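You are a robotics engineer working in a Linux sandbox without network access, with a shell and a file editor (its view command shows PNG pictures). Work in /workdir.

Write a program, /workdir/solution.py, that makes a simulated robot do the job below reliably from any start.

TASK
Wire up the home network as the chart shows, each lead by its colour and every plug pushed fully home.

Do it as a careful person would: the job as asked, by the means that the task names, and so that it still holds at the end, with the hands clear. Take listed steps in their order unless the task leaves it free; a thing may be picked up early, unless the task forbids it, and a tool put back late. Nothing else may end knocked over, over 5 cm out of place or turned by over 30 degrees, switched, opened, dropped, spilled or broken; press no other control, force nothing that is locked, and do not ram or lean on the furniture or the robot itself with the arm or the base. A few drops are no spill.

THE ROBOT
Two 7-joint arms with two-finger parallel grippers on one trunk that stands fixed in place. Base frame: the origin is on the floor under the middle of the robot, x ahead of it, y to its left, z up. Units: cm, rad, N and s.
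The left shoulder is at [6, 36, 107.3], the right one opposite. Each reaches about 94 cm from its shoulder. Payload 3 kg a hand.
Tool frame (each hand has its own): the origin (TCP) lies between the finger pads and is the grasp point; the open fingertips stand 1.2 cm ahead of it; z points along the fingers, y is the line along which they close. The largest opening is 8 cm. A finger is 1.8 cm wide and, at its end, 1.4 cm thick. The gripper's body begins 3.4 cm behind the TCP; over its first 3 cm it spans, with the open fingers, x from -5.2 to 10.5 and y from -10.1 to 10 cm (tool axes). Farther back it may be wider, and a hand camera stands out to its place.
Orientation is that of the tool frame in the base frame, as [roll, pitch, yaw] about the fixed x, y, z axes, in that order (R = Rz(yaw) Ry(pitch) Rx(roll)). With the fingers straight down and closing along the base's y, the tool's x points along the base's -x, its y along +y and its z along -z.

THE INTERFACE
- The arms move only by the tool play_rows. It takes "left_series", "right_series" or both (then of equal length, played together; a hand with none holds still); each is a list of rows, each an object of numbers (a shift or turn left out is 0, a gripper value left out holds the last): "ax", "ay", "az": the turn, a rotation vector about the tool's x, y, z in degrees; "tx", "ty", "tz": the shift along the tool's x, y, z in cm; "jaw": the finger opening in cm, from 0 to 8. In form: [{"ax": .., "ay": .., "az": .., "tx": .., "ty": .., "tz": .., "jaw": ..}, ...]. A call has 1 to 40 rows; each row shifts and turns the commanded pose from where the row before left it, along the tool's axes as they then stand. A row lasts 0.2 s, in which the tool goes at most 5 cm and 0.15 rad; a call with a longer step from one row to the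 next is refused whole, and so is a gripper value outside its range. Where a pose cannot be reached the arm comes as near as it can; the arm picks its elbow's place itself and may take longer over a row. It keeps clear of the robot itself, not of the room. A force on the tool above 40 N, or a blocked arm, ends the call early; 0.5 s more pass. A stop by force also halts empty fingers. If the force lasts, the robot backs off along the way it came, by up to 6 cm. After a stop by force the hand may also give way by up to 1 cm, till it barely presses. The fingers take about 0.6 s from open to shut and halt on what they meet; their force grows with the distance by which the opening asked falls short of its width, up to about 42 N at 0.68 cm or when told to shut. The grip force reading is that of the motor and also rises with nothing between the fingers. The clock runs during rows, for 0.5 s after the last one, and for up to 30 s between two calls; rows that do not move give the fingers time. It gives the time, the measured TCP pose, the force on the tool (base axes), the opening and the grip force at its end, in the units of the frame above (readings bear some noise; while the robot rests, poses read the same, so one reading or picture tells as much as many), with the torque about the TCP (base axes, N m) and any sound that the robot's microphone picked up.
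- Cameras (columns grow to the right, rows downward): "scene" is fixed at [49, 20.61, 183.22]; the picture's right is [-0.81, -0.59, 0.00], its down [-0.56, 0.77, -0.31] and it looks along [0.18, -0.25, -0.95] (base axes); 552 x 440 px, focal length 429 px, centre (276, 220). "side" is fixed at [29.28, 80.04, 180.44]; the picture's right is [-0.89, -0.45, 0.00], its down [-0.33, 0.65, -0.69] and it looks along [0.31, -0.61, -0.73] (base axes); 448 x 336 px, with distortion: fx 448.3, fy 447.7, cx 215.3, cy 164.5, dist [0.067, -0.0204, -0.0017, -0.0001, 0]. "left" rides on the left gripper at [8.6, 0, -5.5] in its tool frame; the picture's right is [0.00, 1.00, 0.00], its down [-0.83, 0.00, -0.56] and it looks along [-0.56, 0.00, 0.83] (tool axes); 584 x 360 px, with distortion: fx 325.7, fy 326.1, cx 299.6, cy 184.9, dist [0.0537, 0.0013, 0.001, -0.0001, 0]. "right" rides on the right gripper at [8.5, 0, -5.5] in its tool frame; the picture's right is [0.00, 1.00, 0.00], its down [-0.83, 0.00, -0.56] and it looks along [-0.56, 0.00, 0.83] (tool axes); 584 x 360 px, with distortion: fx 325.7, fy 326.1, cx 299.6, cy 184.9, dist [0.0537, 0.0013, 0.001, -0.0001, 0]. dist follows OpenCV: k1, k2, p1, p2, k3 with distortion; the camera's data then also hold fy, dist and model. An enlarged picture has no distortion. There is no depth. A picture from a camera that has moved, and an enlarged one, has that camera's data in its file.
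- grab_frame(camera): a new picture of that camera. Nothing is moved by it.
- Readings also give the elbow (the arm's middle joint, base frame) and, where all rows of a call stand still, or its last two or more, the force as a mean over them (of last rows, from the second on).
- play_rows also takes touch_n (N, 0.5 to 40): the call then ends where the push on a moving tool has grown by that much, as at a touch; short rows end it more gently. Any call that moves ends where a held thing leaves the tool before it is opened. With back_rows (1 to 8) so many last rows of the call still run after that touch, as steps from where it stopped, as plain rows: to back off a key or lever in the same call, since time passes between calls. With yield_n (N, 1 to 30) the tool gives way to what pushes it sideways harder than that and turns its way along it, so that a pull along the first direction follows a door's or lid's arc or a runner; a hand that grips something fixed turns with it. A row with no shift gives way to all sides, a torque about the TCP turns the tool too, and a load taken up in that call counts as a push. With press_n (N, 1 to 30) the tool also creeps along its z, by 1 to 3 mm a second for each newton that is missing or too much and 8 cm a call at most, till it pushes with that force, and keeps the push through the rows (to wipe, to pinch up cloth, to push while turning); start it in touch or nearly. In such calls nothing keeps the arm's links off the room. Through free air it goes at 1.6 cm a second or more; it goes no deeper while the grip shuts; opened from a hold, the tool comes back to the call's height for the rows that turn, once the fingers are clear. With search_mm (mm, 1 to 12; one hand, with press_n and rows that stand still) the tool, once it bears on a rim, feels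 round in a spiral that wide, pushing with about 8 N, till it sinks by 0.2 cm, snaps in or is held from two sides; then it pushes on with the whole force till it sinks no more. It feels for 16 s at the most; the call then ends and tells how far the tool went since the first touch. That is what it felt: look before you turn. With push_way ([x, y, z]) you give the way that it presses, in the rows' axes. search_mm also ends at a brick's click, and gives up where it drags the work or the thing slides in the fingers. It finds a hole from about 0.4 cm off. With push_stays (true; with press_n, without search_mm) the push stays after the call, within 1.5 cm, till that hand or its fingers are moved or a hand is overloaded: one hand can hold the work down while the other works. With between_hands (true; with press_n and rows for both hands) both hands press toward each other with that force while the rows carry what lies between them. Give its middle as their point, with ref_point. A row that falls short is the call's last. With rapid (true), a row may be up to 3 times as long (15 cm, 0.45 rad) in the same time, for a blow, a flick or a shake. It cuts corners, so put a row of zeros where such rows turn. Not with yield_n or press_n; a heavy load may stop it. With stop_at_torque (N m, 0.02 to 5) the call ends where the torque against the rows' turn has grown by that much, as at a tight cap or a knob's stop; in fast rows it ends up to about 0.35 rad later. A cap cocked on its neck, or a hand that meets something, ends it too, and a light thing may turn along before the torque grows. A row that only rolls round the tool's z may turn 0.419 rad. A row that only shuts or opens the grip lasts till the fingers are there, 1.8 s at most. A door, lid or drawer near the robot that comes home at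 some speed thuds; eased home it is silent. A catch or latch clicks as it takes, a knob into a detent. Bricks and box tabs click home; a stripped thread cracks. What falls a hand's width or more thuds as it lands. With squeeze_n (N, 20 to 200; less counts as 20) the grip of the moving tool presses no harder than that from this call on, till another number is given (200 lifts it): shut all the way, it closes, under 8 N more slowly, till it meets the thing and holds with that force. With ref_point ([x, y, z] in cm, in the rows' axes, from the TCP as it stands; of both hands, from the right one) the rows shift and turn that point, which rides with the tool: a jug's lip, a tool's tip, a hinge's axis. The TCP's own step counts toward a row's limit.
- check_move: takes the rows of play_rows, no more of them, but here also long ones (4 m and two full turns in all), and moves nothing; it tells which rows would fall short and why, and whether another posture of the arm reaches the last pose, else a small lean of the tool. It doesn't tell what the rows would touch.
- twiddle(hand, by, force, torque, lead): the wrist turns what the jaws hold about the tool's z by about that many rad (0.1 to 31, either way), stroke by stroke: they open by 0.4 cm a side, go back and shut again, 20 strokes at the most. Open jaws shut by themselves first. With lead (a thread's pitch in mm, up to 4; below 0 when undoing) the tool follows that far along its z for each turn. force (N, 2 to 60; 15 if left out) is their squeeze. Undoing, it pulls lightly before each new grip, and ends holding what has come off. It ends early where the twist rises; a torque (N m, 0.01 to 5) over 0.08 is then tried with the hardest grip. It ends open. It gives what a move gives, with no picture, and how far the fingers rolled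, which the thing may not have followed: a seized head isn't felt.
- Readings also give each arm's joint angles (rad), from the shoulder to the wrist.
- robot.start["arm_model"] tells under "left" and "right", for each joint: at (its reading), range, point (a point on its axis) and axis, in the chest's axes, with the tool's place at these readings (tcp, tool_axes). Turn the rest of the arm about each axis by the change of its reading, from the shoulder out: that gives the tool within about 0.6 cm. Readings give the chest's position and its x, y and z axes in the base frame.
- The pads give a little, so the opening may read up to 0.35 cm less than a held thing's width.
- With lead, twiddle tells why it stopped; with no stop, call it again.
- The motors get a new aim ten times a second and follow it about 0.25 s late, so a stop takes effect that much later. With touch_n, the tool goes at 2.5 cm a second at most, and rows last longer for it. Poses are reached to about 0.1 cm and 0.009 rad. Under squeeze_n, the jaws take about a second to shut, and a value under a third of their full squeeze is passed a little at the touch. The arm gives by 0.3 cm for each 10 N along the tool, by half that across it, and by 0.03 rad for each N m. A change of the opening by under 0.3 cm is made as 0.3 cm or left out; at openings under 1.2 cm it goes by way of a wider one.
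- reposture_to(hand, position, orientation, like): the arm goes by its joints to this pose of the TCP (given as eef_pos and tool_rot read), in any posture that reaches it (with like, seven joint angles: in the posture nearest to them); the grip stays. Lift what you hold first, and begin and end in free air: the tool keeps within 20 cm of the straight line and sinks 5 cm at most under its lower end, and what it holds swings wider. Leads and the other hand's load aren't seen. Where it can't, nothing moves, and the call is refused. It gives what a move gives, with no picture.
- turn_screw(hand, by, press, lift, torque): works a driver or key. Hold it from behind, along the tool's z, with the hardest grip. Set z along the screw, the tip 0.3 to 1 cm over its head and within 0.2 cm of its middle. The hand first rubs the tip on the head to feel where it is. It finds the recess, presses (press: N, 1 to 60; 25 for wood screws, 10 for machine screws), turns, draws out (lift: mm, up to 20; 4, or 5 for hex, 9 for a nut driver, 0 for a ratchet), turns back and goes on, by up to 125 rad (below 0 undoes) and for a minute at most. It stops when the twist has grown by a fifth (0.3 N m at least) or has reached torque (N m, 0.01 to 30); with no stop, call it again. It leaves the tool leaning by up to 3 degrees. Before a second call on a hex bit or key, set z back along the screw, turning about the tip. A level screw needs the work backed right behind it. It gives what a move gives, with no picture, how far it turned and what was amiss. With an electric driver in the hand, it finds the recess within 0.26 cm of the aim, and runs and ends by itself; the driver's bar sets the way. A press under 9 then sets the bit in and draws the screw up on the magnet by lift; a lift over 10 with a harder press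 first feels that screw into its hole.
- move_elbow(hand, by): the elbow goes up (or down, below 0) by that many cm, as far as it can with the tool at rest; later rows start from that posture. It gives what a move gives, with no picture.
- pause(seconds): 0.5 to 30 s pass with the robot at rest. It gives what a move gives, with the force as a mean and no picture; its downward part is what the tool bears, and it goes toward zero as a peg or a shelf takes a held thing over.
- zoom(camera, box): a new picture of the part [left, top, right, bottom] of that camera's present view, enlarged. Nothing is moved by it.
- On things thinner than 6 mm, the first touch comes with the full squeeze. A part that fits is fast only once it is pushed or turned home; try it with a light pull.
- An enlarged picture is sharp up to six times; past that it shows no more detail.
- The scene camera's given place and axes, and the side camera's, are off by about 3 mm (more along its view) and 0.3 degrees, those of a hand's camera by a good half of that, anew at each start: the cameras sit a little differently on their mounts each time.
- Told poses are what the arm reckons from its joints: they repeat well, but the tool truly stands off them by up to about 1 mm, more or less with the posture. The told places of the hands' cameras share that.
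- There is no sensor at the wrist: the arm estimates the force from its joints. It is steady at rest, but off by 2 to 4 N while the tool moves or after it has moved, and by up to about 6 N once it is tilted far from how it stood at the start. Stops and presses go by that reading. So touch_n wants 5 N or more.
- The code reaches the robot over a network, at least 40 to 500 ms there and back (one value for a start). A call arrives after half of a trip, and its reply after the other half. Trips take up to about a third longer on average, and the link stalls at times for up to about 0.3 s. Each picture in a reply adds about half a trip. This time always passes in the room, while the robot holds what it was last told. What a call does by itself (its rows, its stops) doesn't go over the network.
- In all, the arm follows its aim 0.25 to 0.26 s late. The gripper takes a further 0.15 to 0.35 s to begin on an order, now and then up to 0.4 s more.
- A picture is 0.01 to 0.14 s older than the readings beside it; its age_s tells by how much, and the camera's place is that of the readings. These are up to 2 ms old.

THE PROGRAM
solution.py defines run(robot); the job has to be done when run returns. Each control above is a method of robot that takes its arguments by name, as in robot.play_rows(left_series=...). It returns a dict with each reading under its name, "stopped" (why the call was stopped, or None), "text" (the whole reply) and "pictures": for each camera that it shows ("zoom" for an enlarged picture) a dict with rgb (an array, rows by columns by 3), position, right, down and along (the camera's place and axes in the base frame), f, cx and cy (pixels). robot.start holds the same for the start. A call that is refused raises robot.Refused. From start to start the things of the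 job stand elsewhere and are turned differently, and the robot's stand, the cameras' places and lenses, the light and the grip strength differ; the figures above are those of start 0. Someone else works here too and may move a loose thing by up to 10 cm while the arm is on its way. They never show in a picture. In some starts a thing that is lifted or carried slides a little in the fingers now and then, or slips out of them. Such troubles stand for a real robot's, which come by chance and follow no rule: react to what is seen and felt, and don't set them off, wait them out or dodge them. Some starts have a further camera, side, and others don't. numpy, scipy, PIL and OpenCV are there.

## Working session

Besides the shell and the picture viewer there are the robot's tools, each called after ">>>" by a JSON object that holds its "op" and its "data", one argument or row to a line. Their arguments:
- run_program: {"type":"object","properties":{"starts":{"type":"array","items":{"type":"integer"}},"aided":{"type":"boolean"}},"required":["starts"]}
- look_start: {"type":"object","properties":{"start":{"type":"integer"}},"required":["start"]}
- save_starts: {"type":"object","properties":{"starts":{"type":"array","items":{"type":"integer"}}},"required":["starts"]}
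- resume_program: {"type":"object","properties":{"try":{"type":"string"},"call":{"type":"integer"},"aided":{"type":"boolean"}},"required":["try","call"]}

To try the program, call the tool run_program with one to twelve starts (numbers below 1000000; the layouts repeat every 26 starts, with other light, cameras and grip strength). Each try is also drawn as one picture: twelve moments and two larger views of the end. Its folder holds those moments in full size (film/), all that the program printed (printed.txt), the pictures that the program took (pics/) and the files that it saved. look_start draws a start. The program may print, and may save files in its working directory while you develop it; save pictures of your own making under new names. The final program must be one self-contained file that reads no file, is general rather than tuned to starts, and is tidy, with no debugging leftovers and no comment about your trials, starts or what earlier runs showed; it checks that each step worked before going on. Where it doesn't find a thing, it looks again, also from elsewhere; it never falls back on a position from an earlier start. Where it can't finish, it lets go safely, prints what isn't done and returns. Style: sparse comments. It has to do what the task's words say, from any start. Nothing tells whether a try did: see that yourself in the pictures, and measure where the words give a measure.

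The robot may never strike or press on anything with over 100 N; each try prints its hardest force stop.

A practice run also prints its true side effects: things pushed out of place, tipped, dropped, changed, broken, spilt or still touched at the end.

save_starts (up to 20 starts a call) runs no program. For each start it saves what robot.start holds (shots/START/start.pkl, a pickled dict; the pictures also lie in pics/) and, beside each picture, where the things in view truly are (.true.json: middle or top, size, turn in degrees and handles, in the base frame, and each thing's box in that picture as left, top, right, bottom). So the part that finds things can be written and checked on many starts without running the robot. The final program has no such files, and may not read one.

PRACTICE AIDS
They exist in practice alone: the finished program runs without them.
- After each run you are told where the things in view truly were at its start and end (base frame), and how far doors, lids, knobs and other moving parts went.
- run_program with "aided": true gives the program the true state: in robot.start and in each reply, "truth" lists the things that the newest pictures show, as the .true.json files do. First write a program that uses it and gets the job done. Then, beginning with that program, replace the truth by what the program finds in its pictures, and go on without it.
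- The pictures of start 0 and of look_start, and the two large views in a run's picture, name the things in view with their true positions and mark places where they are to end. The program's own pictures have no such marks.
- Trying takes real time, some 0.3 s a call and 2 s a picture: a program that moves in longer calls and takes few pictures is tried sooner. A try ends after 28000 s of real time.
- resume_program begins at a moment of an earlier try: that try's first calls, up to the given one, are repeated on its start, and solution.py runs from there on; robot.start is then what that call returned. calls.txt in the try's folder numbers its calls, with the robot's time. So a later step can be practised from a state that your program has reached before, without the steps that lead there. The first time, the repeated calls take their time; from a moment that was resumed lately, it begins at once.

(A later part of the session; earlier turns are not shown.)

```bash
cd /workdir; ls; ls parts dev data | head -120; wc -l parts/*
```

```text
data
dev
parts
pics
runs
shots
solution.py
start0
v
data:
006_start0
006_start1
006_start11
006_start15
006_start17
006_start2
006_start21
006_start22
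006_start23
006_start24
006_start25
006_start7
008_start10
008_start15
008_start17
008_start18
008_start2
008_start21
008_start24
008_start4
008_start5
008_start7
010_start0
010_start2
010_start21
010_start7
011_start1
011_start10
011_start11
011_start2
011_start21
011_start3
011_start4
011_start5
011_start6
011_start7
011_start8
011_start9
014_start0
014_start12
014_start13
014_start14
014_start15
014_start16
014_start17
014_start18
014_start19
014_start20
014_start22
014_start23
015_start13
016_start13
017_start24
017_start25
017_start27
017_start28
017_start29
017_start30
017_start31
017_start32
017_start39
017_start41
017_start47
017_start48
018_start26
018_start33
018_start34
018_start35
018_start36
018_start37
018_start38
018_start40
018_start51
018_start54
018_start73

dev:
base.py
build.py
camu.py
cmp.py
dbg.py
edit.py
exp.py
keep.sh
kin.py
lg.sh
lib.py
maps.py
maps2.py
mem.py
miss.py
mont.py
near.py
parts_014
pp.py
smoke.py
solution_011.py
summ.py
t1.py
t10.py
t11.py
t2.py
t3.py
t4.py
t5.py
t6.py
t7.py
t8.py
t9.py
x1.py
x2.py
x3.py
x4.py
x5.py

parts:
00_head.py
10_view.py
  186 parts/00_head.py
  120 parts/10_view.py
  174 parts/20_ports.py
   38 parts/25_chart.py
  200 parts/30_leads.py
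  107 parts/35_scene.py
  106 parts/40_rig.py
  196 parts/50_plan.py
  332 parts/60_job.py
 1459 total
```

```bash
cd /workdir; cat parts/00_head.py parts/10_view.py parts/30_leads.py
```

```text
"""Wires up the home network: reads the chart, finds ports and leads, and plugs each lead in.

Lengths are in cm. After the survey all poses are in the row frame: its origin is on the table under
the leftmost port, x points into the devices, y to the left and z up.
"""
import itertools
from dataclasses import dataclass

import cv2
import numpy as np
from scipy import ndimage
from scipy.optimize import least_squares
from scipy.sparse.csgraph import connected_components, dijkstra, minimum_spanning_tree
from scipy.spatial import ConvexHull, cKDTree
from scipy.spatial.transform import Rotation

HANDS = ('left', 'right')
SIDES = {'left': 1, 'right': -1}
COLOURS = ('red', 'yellow', 'green', 'blue', 'black')
X, Y, UP = np.eye(3)
DOWN = np.diag([-1.0, 1.0, -1.0])

# Hue from and to, least saturation, and least brightness beside the table's.
SHADES = {'red': (-40, 20, 0.5, 0), 'yellow': (28, 75, 0.5, 0.55), 'green': (100, 175, 0.5, 0), 'blue': (200, 260, 0.58, 0.5)}

PORT_HEIGHT = 4.2
SLOT = (1.3, 0.9)
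CORD_RADIUS = 0.25
CORD_LENGTH = 33.0
CORD_SPAN = (0.1, 1.5)
BOOT = 1.2

# The hand in its tool frame: body, the case on its front, wrist and camera.
HAND_BOXES = (((-2, -10.1, -11), (2, 10.1, -3.4)), ((-5.2, -1.8, -8.1), (-2, 1.8, -4.5)))
WRIST_BOX = ((-4.6, -4.6, -20), (4.6, 4.6, -11))
CAMERA_CORNERS = np.array([(x, y, z) for x, z in ((5, -6.5), (7.5, -6.25), (9.5, -4.95), (10.8, -6.9)) for y in (-1.2, 0, 1.2)])
WRIST_LENGTH = 21.0
TIP_GAP = 0.12
TIPPING_OPENING = 3.2

# Forces in N: the pull that tells of a snagged cord, and the hardest push on a plug.
SNAG = 9
FIRM = 36

# What it costs to lay a lead down again instead of plugging it in at once, and a cost that promises little.
DETOUR = 4.0
DESPERATE = 20.0

# From left to right: name, kinds of its ports, case beyond the outer ports, height.
DEVICES = (
    ('power hub', ('power', 'power'), 3.7, 7.6),
    ('cable modem', ('power', 'lan'), 3.7, 9.6),
    ('mesh router', ('power', 'lan', 'lan', 'lan'), 3.2, 7.6),
    ('backup drive', ('lan',), 5.5, 11.6),
    ('phone adapter', ('lan',), 5.5, 7.6),
)
DEVICE_DEPTH = 13.0
PORT_KINDS = [kind for device in DEVICES for kind in device[1]]


@dataclass(frozen=True)
class Shape:
    """A plug's measures. Its own frame starts at the front of the body, with x toward the nose.

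    span bounds what the jaws read on a good hold; a power plug fits at any roll, so it may be held by its corners.
    """
    width: float
    height: float
    body: float
    nose: float
    rounding: float
    span: tuple


SHAPES = {'lan': Shape(1.5, 1.2, 2.6, 1.2, 0.2, (1.2, 1.6)), 'power': Shape(1.2, 1.2, 2.4, 1.0, 0.2, (0.9, 1.58))}


class Stuck(Exception):
    """The job can't be carried on."""


def unit(v):
    return v / np.linalg.norm(v, axis=-1, keepdims=True)


def turn(axis, degrees):
    return Rotation.from_rotvec(np.radians(degrees) * axis).as_matrix()


def along(heading):
    return np.array([np.cos(np.radians(heading)), np.sin(np.radians(heading)), 0.0])


def heading_of(v):
    return np.degrees(np.arctan2(v[..., 1], v[..., 0]))


def wrap(degrees):
    return (degrees + 180) % 360 - 180


def hand_axes(poses):
    """Tool axes of poses (x, y, z, heading, tilt, roll): fingers down, leaning forward by tilt, the camera behind."""
    return Rotation.from_euler('ZYX', np.asarray(poses)[..., 3:] * (1, -1, 1), degrees=True).as_matrix() @ DOWN


def hand_frame(pose):
    return Frame(pose[:3], hand_axes(pose))


def hand_pose(frame, near_heading):
    heading, pitch, roll = Rotation.from_matrix(frame.axes @ DOWN).as_euler('ZYX', degrees=True)
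    return np.r_[frame.origin, near_heading + wrap(heading - near_heading), -pitch, roll]


def changed(pose, **values):
    return np.array([values.get(name, old) for name, old in zip(('x', 'y', 'z', 'heading', 'tilt', 'roll'), pose)], float)


def finger_boxes(opening):
    """The fingers in the tool frame, from the pads up."""
    gap = opening / 2
    sections = ((-0.9, 1.2, 0.9, 1.4), (-1.6, -0.9, 1.0, 2.1), (-3.4, -1.6, 1.05, 2.6))
    return [((-half, min(side * gap, side * (gap + thick)), back), (half, max(side * gap, side * (gap + thick)), front))
            for back, front, half, thick in sections for side in (-1, 1)]


def lattice(*axes):
    return np.stack(np.meshgrid(*axes, indexing='ij'), -1)


def batches(count, size=100):
    return np.array_split(np.arange(count), -(-count // size))


def corners(low, high):
    return lattice(*zip(low, high)).reshape(-1, 3)


def box_distance(points, low, high):
    """Signed distance from a box, in the box's axes."""
    beyond = np.maximum(np.subtract(low, points), np.subtract(points, high))
    return np.linalg.norm(np.maximum(beyond, 0), axis=-1) + np.minimum(beyond.max(-1), 0)


def disc(radius):
    size = 2 * max(1, int(round(radius))) + 1
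    return cv2.getStructuringElement(cv2.MORPH_ELLIPSE, (size, size))


def sample(image, uv, outside=0.0):
    """Bilinear values of an image at pixel places of any shape."""
    flat = uv.reshape(-1, 2).astype(np.float32)
    padded = np.concatenate([flat, np.zeros((512 - len(flat) % 512, 2), np.float32)]).reshape(-1, 512, 2)
    values = cv2.remap(image, padded, None, cv2.INTER_LINEAR, borderValue=(outside,) * 3)
    return values.reshape((-1,) + image.shape[2:])[:len(flat)].reshape(uv.shape[:-1] + image.shape[2:])


def flagged(mask, uv, outside):
    """Whether a mask is set at pixel places."""
    return sample(mask.view(np.uint8), uv, int(outside)) > 0


class Frame:
    """A rigid frame, given in its parent's coordinates."""

    def __init__(self, origin=(0, 0, 0), axes=np.eye(3)):
        self.origin = np.array(origin, float)
        self.axes = np.array(axes, float)

    def out(self, points):
        return np.asarray(points) @ self.axes.T + self.origin

    def into(self, points):
        return (np.asarray(points) - self.origin) @ self.axes

    def __matmul__(self, child):
        return Frame(self.out(child.origin), self.axes @ child.axes)

    def inverse(self):
        return Frame(-self.origin @ self.axes, self.axes.T)

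    def shifted(self, by):
        return Frame(self.origin + by, self.axes)


class View:
    """A picture with its camera model and the masks of the leads' colours."""

    def __init__(self, picture, world):
        self.rgb = np.asarray(picture['rgb'], np.float32)
        axes = Rotation.from_matrix(np.array([picture[k] for k in ('right', 'down', 'along')]).T).as_matrix()
        self.pose = world.inverse() @ Frame(picture['position'], axes)
        self.focal = np.array([picture['f'], picture.get('fy', picture['f'])])
        self.centre = np.array([picture['cx'], picture['cy']]) - 0.5
        self.dist = np.array(picture.get('dist', np.zeros(5)), float)
        self.size = np.array(self.rgb.shape[1::-1])
        self.masks = self.classify()
        self.blind = np.zeros(self.rgb.shape[:2], bool)
        self.murky = self.blind.copy()
        self.depths = {}

    def main_tint(self):
        """The commonest colour among the brighter pixels, which is the table's."""
        pixels = cv2.blur(self.rgb, (5, 5))[::4, ::4].reshape(-1, 3) + 1
        pixels = pixels[(pixels.mean(1) > 0.5 * np.median(pixels)) & (pixels.max(1) < 254)]
        chroma = np.log(pixels[:, ::2] / pixels[:, 1:2])
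        tree = cKDTree(chroma)
        mode = chroma[::10][np.argmax(tree.query_ball_point(chroma[::10], 0.035, return_length=True))]
        tint = np.median(pixels[tree.query_ball_point(mode, 0.05)], 0)
        return tint / tint.mean()

    def classify(self):
        flat = cv2.GaussianBlur(self.rgb, (0, 0), 0.5) / self.main_tint().astype(np.float32)
        high, low = flat.max(2), flat.min(2)
        saturation = (high - low) / (high + 8)
        hue = cv2.cvtColor(flat / 400, cv2.COLOR_RGB2HSV)[..., 0]
        grey = flat.mean(2)
        plain = (saturation < 0.11) & (grey > 0.45 * np.percentile(grey, 70))
        weight = cv2.resize(plain.astype(np.float32), None, fx=0.125, fy=0.125, interpolation=cv2.INTER_AREA)
        total = cv2.resize(grey * plain, None, fx=0.125, fy=0.125, interpolation=cv2.INTER_AREA)
        total, weight = (sum(k * cv2.GaussianBlur(a, (0, 0), s) for k, s in ((1, 2), (0.01, 20))) for a in (total, weight))
        light = cv2.resize((total + 1e-6 * np.median(grey)) / (weight + 1e-6), tuple(self.size))
        chroma = high - low
        masks = {}
        for colour, (first, last, least_saturation, least_value) in SHADES.items():
            fitting = ((hue - first) % 360 < last - first) & (high > least_value * light)
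            vivid = fitting & (saturation > least_saturation) & (chroma > 0.22 * light)
            nearby = cv2.dilate(cv2.blur(chroma * vivid, (3, 3)), np.ones((31, 31), np.uint8))
            sheen = fitting & (saturation > 0.25) & (chroma > 0.7 * nearby) & (nearby > 0.22 * light)
            masks[colour] = vivid | sheen
        coloured = cv2.dilate(np.any(list(masks.values()), 0).astype(np.uint8), np.ones((3, 3), np.uint8))
        bluish = flat[..., 2] > 1.15 * flat[..., 0]
        shadow = (cv2.dilate(coloured, np.ones((25, 25), np.uint8)) > 0) & (flat @ np.float32([1, 1, -1]) > 0.34 * light)
        masks['black'] = (grey < np.where(bluish, 0.65, 0.42) * light) & (chroma < 0.3 * light) & (coloured == 0) & ~shadow
        return masks

    def project(self, points):
        """Pixel places and depths of points; those behind the camera land far outside."""
        local = self.pose.into(points)
        depth = local[..., 2]
        x, y = (np.clip(local[..., k] / np.maximum(depth, 1e-3), -3, 3) for k in (0, 1))
        if self.dist.any():
            k1, k2, p1, p2, k3 = self.dist[:5]
            r2 = np.minimum(x * x + y * y, 2)
            gain = 1 + r2 * (k1 + r2 * (k2 + r2 * k3))
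            x, y = (x * gain + 2 * p1 * x * y + p2 * (r2 + 2 * x * x),
                    y * gain + 2 * p2 * x * y + p1 * (r2 + 2 * y * y))
        return np.stack([x, y], -1) * self.focal + self.centre, depth

    def rays(self, uv):
        ideal = (np.asarray(uv, float) - self.centre) / self.focal
        flat = ideal.reshape(-1, 1, 2)
        if self.dist.any() and len(flat):
            flat = cv2.undistortPoints(flat, np.eye(3), self.dist)
        local = np.concatenate([flat.reshape(ideal.shape), np.ones(ideal.shape[:-1] + (1,))], -1)
        return local @ self.pose.axes.T

    def meet(self, uv, axis, level):
        """Where the pixels' rays meet the plane at that level of an axis."""
        rays = self.rays(uv)
        return self.pose.origin + rays * ((level - self.pose.origin[axis]) / rays[..., axis])[..., None]

    def shows(self, uv, margin=1):
        return np.all((uv >= margin) & (uv <= self.size - 1 - margin), -1)

    def cover(self, points, margin=0):
        """The mask of a convex body's outline."""
        mask = np.zeros(self.rgb.shape[:2], np.uint8)
        uv, depth = self.project(points)
        if (depth > 1).sum() > 2:
            cv2.fillConvexPoly(mask, cv2.convexHull(np.round(uv[depth > 1]).astype(np.int32)), 1)
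        return (cv2.dilate(mask, disc(margin)) if margin else mask) > 0

    def mark_fingers(self, tool, opening):
        self.blind[:4] = True
        for box in finger_boxes(opening):
            self.blind |= self.cover(tool.out(corners(*box)), 6)

    def unknown(self, colour):
        return self.blind | self.murky if colour == 'black' else self.blind

    def depth_map(self, colour):
        """Signed distance in pixels into a lead's mask, bridged where other cords cross it, and where that is unsure."""
        if colour not in self.depths:
            scale = self.focal[0] / self.pose.origin[2]
            own = (self.masks[colour] & ~self.unknown(colour)).astype(np.uint8)
            others = np.any([m for c, m in self.masks.items() if c != colour], 0) & ~self.murky
            others |= np.any([self.masks[c] for c in COLOURS[:4] if c != colour], 0)
            others = cv2.dilate(others.astype(np.uint8), disc(2))
            own = cv2.morphologyEx(own, cv2.MORPH_CLOSE, disc(1))
            own |= cv2.morphologyEx(own, cv2.MORPH_CLOSE, disc(0.55 * scale)) & others
            own = ndimage.binary_fill_holes(own) & (cv2.morphologyEx(own, cv2.MORPH_CLOSE, disc(0.3 * scale)) > 0)
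            inner, outer = (cv2.distanceTransform(m.astype(np.uint8), cv2.DIST_L2, 0) for m in (own, ~own))
            signed = cv2.GaussianBlur(np.where(own, inner - 0.5, 0.5 - np.minimum(outer, 500)), (0, 0), 0.6)
            self.depths[colour] = signed, self.unknown(colour), (others > 0) & ~own
        return self.depths[colour]

    def inside(self, colour, points):
        """How deep points lie in a lead's outline in cm, whether they can be seen, and whether a cord hides them."""
        signed, unknown, others = self.depth_map(colour)
        uv, depth = self.project(points)
        seen = ~flagged(unknown, uv, True) & (depth > 1)
        return sample(signed, uv, -20.0) * depth / self.focal[0], seen, flagged(others, uv, False)


@dataclass
class Plug:
    colour: str
    shape: Shape
    pose: Frame
    misfit: float = 0.0

    @property
    def heading(self):
        return heading_of(self.pose.axes[:, 0])

    @property
    def pitch(self):
        return np.degrees(np.arcsin(self.pose.axes[2, 0]))

    def point(self, ahead):
        """A point on its axis, counted from the front of the body."""
        return self.pose.out(np.multiply.outer(ahead, X))

    @property
    def middle(self):
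        return self.point(-self.shape.body / 2)

    @property
    def tail(self):
        return self.point(-self.shape.body - BOOT)

    def core(self):
        """Corners of the body less its rounding, in its own frame."""
        half = np.array([self.shape.body, self.shape.width, self.shape.height]) / 2 - self.shape.rounding
        return corners(-half, half) - X * self.shape.body / 2


def plug_pose(shape, middle, heading, pitch=0.0):
    axes = turn(UP, heading) @ turn(Y, -pitch)
    return Frame(middle + axes[:, 0] * shape.body / 2, axes)


def outline_points(view, plug):
    """Points in the plug's frame that lie a known depth inside its outline in this picture, with those depths."""
    core, shape = plug.core(), plug.shape
    uv, depth = view.project(plug.pose.out(core))
    ring = cv2.convexHull(uv.astype(np.float32), returnPoints=False)[:, 0]
    lengths = np.linalg.norm(uv[ring] - uv[np.roll(ring, -1)], axis=1) * depth[ring] / view.focal[0]
    points = np.concatenate([np.linspace(core[a], core[b], int(length / 0.2) + 1, endpoint=False)
                             for a, b, length in zip(ring, np.roll(ring, -1), lengths.clip(0, 5))])
    seen, far = view.project(plug.pose.out(points))
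    ends, near = view.project(plug.point(np.r_[-shape.body - np.linspace(0.2, BOOT + 0.6, 8), np.linspace(0.4, shape.nose - 0.3, 3)]))
    reach = np.repeat([0.8, 0.65, 0.7], [4, 4, 3]) * view.focal[0] / depth.mean()
    in_front = (np.arange(len(ends)) < 8) | (near < far[:, None])
    points = points[~np.any((np.linalg.norm(seen[:, None] - ends, axis=2) < reach) & in_front, 1)]
    cord = -np.outer(shape.body + BOOT + np.array([0.4, 0.7, 1.0]), X)
    return np.concatenate([points, cord]), np.r_[np.full(len(points), shape.rounding), [CORD_RADIUS] * len(cord)]


def outline_errors(view, plug, outline, swell=0.0):
    points, depths = outline
    inside, seen, hidden = view.inside(plug.colour, plug.pose.out(points))
    return (inside - depths - swell) * seen * np.where(hidden, 0.1, 1), seen


def fit_outline(views, make, prior, start, steps):
    """Fits the plug make(v) to its outlines; the masks may be a little too wide or too narrow."""
    def errors(v):
        plug = make(v[:-1])
        return np.concatenate([outline_errors(view, plug, o, v[-1])[0] for view, o in zip(views, outlines)]
                              + [prior(v[:-1]), v[-1:]])

    v = np.r_[start, 0.0]
    for softness in (0.3, 0.15, 0.08):
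        outlines = [outline_points(view, make(v[:-1])) for view in views]
        v = settle(errors, v, np.r_[steps, 0.02], softness)
    plug = make(v[:-1])
    left, seen = map(np.concatenate, zip(*(outline_errors(view, plug, outline_points(view, plug), v[-1]) for view in views)))
    plug.misfit = np.minimum(np.abs(left[seen]), 0.4).mean() + max(abs(v[-1]) - 0.12, 0) if seen.sum() > 15 else 1.0
    return plug


def fit_plug(views, colour, shape, middle, heading):
    """Fits a plug that lies on the table or on other cords."""
    def make(v):
        return Plug(colour, shape, plug_pose(shape, v[:3], v[3], v[4]))

    def resting(v):
        plug = make(v)
        return [0.4 * (plug.pose.out(plug.core())[:, 2].min() - shape.rounding), 0.012 * v[4]]

    return fit_outline(views, make, resting, np.r_[middle, heading, 0.0], [0.04, 0.04, 0.04, 1.0, 1.0])


def settle(errors, start, steps, softness, rounds=6):
    """Robust Gauss-Newton with derivatives taken over the given steps."""
    v = np.array(start, float)
    for _ in range(rounds):
        now = errors(v)
        slopes = np.array([(errors(v + d) - errors(v - d)) / 2 for d in np.diag(steps)]).T
        weighted = slopes / (1 + (now / softness) ** 2)[:, None]
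        move = np.linalg.solve(weighted.T @ slopes + 2e-4 * np.eye(len(v)), -weighted.T @ now)
        v += steps * move / max(1, np.abs(move).max() / 12)
        if np.abs(move).max() < 0.15:
            break
    return v


def trace_lead(views, colour, bench):
    """Points along a lead's middle line with its radius there, from where the pictures agree."""
    levels = np.arange(0.25, 6.0, 0.2)
    found = []
    for view in views:
        signed = view.depth_map(colour)[0]
        ridge = (signed > -0.1) & (signed >= cv2.dilate(signed, disc(1)) - 0.45) & ~view.unknown(colour)
        uv = np.argwhere(ridge)[:, ::-1]
        if not len(uv):
            continue
        rays = view.rays(uv)
        uv, rays = uv[rays[:, 2] < -0.25], rays[rays[:, 2] < -0.25]
        points = view.pose.origin + rays * ((levels[:, None] - view.pose.origin[2]) / rays[:, 2])[..., None]
        radius = view.inside(colour, points)[0]
        witnesses, doubt, least = np.zeros(radius.shape), np.zeros(radius.shape), radius.copy()
        for other in views:
            if other is not view:
                inside, seen, hidden = other.inside(colour, points)
                seen &= (points[..., 0] < 0) | (inside > 0)
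                short = np.clip(0.8 * np.minimum(radius, 0.6) - inside, 0, 0.8)
                doubt += seen * np.where(hidden, np.minimum(short, 0.25), short)
                witnesses += seen
                least = np.where(seen & ~hidden, np.minimum(least, inside + 0.15), least)
        doubt = np.where(witnesses > 0, doubt / np.maximum(witnesses, 1), 0.27)
        in_device = np.any([box_distance(points, *box) < 0.1 for box in bench.devices], 0)
        cost = doubt + 0.03 * np.abs(levels[:, None] - np.minimum(radius, 0.6)) + in_device
        pick = np.argmin(cost, 0), np.arange(len(uv))
        keep = (cost[pick] < (0.25 if colour == 'black' else 0.35)) & (radius[pick] < 1.3) & (bench.inland(points[pick]) > -5)
        found.append(np.c_[points[pick], np.minimum(radius, least + 0.05)[pick]][keep])
    found = np.concatenate(found) if found else np.zeros((0, 4))
    if len(found) < 10:
        return np.zeros((0, 3)), np.zeros(0)
    tree = cKDTree(found[:, :2])
    seeds = found[np.unique(np.round(found[:, :2] / 0.3), axis=0, return_index=True)[1], :2]
    merged = np.array([np.r_[found[near, :2].mean(0), np.median(found[near, 2]), np.percentile(found[near, 3], 75)]
                       for near in tree.query_ball_point(seeds, 0.35)])
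    return merged[:, :3], merged[:, 3]


def true_pieces(points, radii, beside, bench):
    """Which points belong to the lead and not to a speck, a box or the shadow of the things beside."""
    if not len(points):
        return np.zeros(0, bool)
    pieces = connected_components(neighbour_graph(points[:, :2], 1.0), directed=False)[1]
    apart = cKDTree(beside[:, :2]).query(points[:, :2])[0] > 1.0
    thin = radii < 0.4
    in_the_open = (bench.inland(points) > 1.5) & (points[:, 0] < -3) & (points[:, 2] < 1.5)
    own = [(pieces == p) & apart for p in range(pieces.max() + 1)]
    sized = np.array([part.any() and np.ptp(points[part, :2], axis=0).max() > 1.8 for part in own])
    cord = np.array([(part & thin).sum() > 8 and thin[part].mean() > 0.25 for part in own])
    plug = np.array([(part & in_the_open & (radii > 0.48)).sum() > 5 for part in own])
    near_cord = cKDTree(points[cord[pieces], :2]).query(points[:, :2])[0] < 7
    return sized[pieces] & (cord[pieces] | near_cord) | plug[pieces]


def neighbour_graph(points, reach):
    tree = cKDTree(points)
    return tree.sparse_distance_matrix(tree, reach, output_type='coo_matrix')


def loose_plugs(views, colour, shape, points, radii, anchors):
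    """Plugs at the thick places of a lead, best fit first, leaving out the seated ones."""
    plugs = []
    open_to_try = radii > 0.42
    for anchor in anchors:
        open_to_try &= box_distance(anchor.pose.into(points), (-5, -0.5, -1), (1, 0.5, 1)) > 0.8
    bulk = np.array([np.maximum(radii[near] - 0.3, 0).mean() for near in cKDTree(points).query_ball_point(points, 0.9)])
    for _ in range(5):
        if not open_to_try.any():
            break
        middle = points[np.argmax(bulk * open_to_try)]
        open_to_try &= np.linalg.norm(points[:, :2] - middle[:2], axis=1) > 2.2
        plug = best_plug(views, colour, shape, middle)
        runs_on = box_distance(plug.pose.into(points), (2, -1.5, -2), (4, 1.5, 2)) < 0
        plug.misfit += 0.02 * min(runs_on.sum(), 6)
        if plug.misfit < 0.15:
            plugs.append(plug)
    plugs.sort(key=lambda plug: plug.misfit)
    distinct = [plug for i, plug in enumerate(plugs) if all(np.linalg.norm(plug.middle - p.middle) > 1.5 for p in anchors + plugs[:i])]
    return distinct[:2 - len(anchors)]


def best_plug(views, colour, shape, near):
    """Finds the way in which the cord leaves a thick place, then fits the plug there."""
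    headings, shifts = lattice(np.arange(-180, 180, 10.0), (-0.7, 0, 0.7, 1.4)).reshape(-1, 2).T
    ways = np.array([along(h) for h in headings])
    ahead = np.array([-4.0, -3.2, -2.6, -2.0, -1.0, 0.0, 0.9, 2.0, 2.8, 3.6])
    wanted = np.array([0.05, 0.25, 0.3, 0.4, 0.5, 0.5, 0.4, -0.3, -0.6, -0.6])
    points = near + (ahead[:, None] + shifts)[..., None] * ways
    cost = 0.05 * np.abs(shifts)
    views = [view for view in views if view.inside(colour, near[None])[1][0]]
    for view in views:
        inside, seen, _ = view.inside(colour, points)
        cost += np.where(seen, np.clip((wanted[:, None] - inside) * np.sign(wanted)[:, None], 0, 0.7), 0.05).sum(0)
    best = np.argmin(cost)
    return fit_plug(views, colour, shape, near + shifts[best] * ways[best], headings[best]) if views else Plug(colour, shape, Frame(near), 1.0)
```

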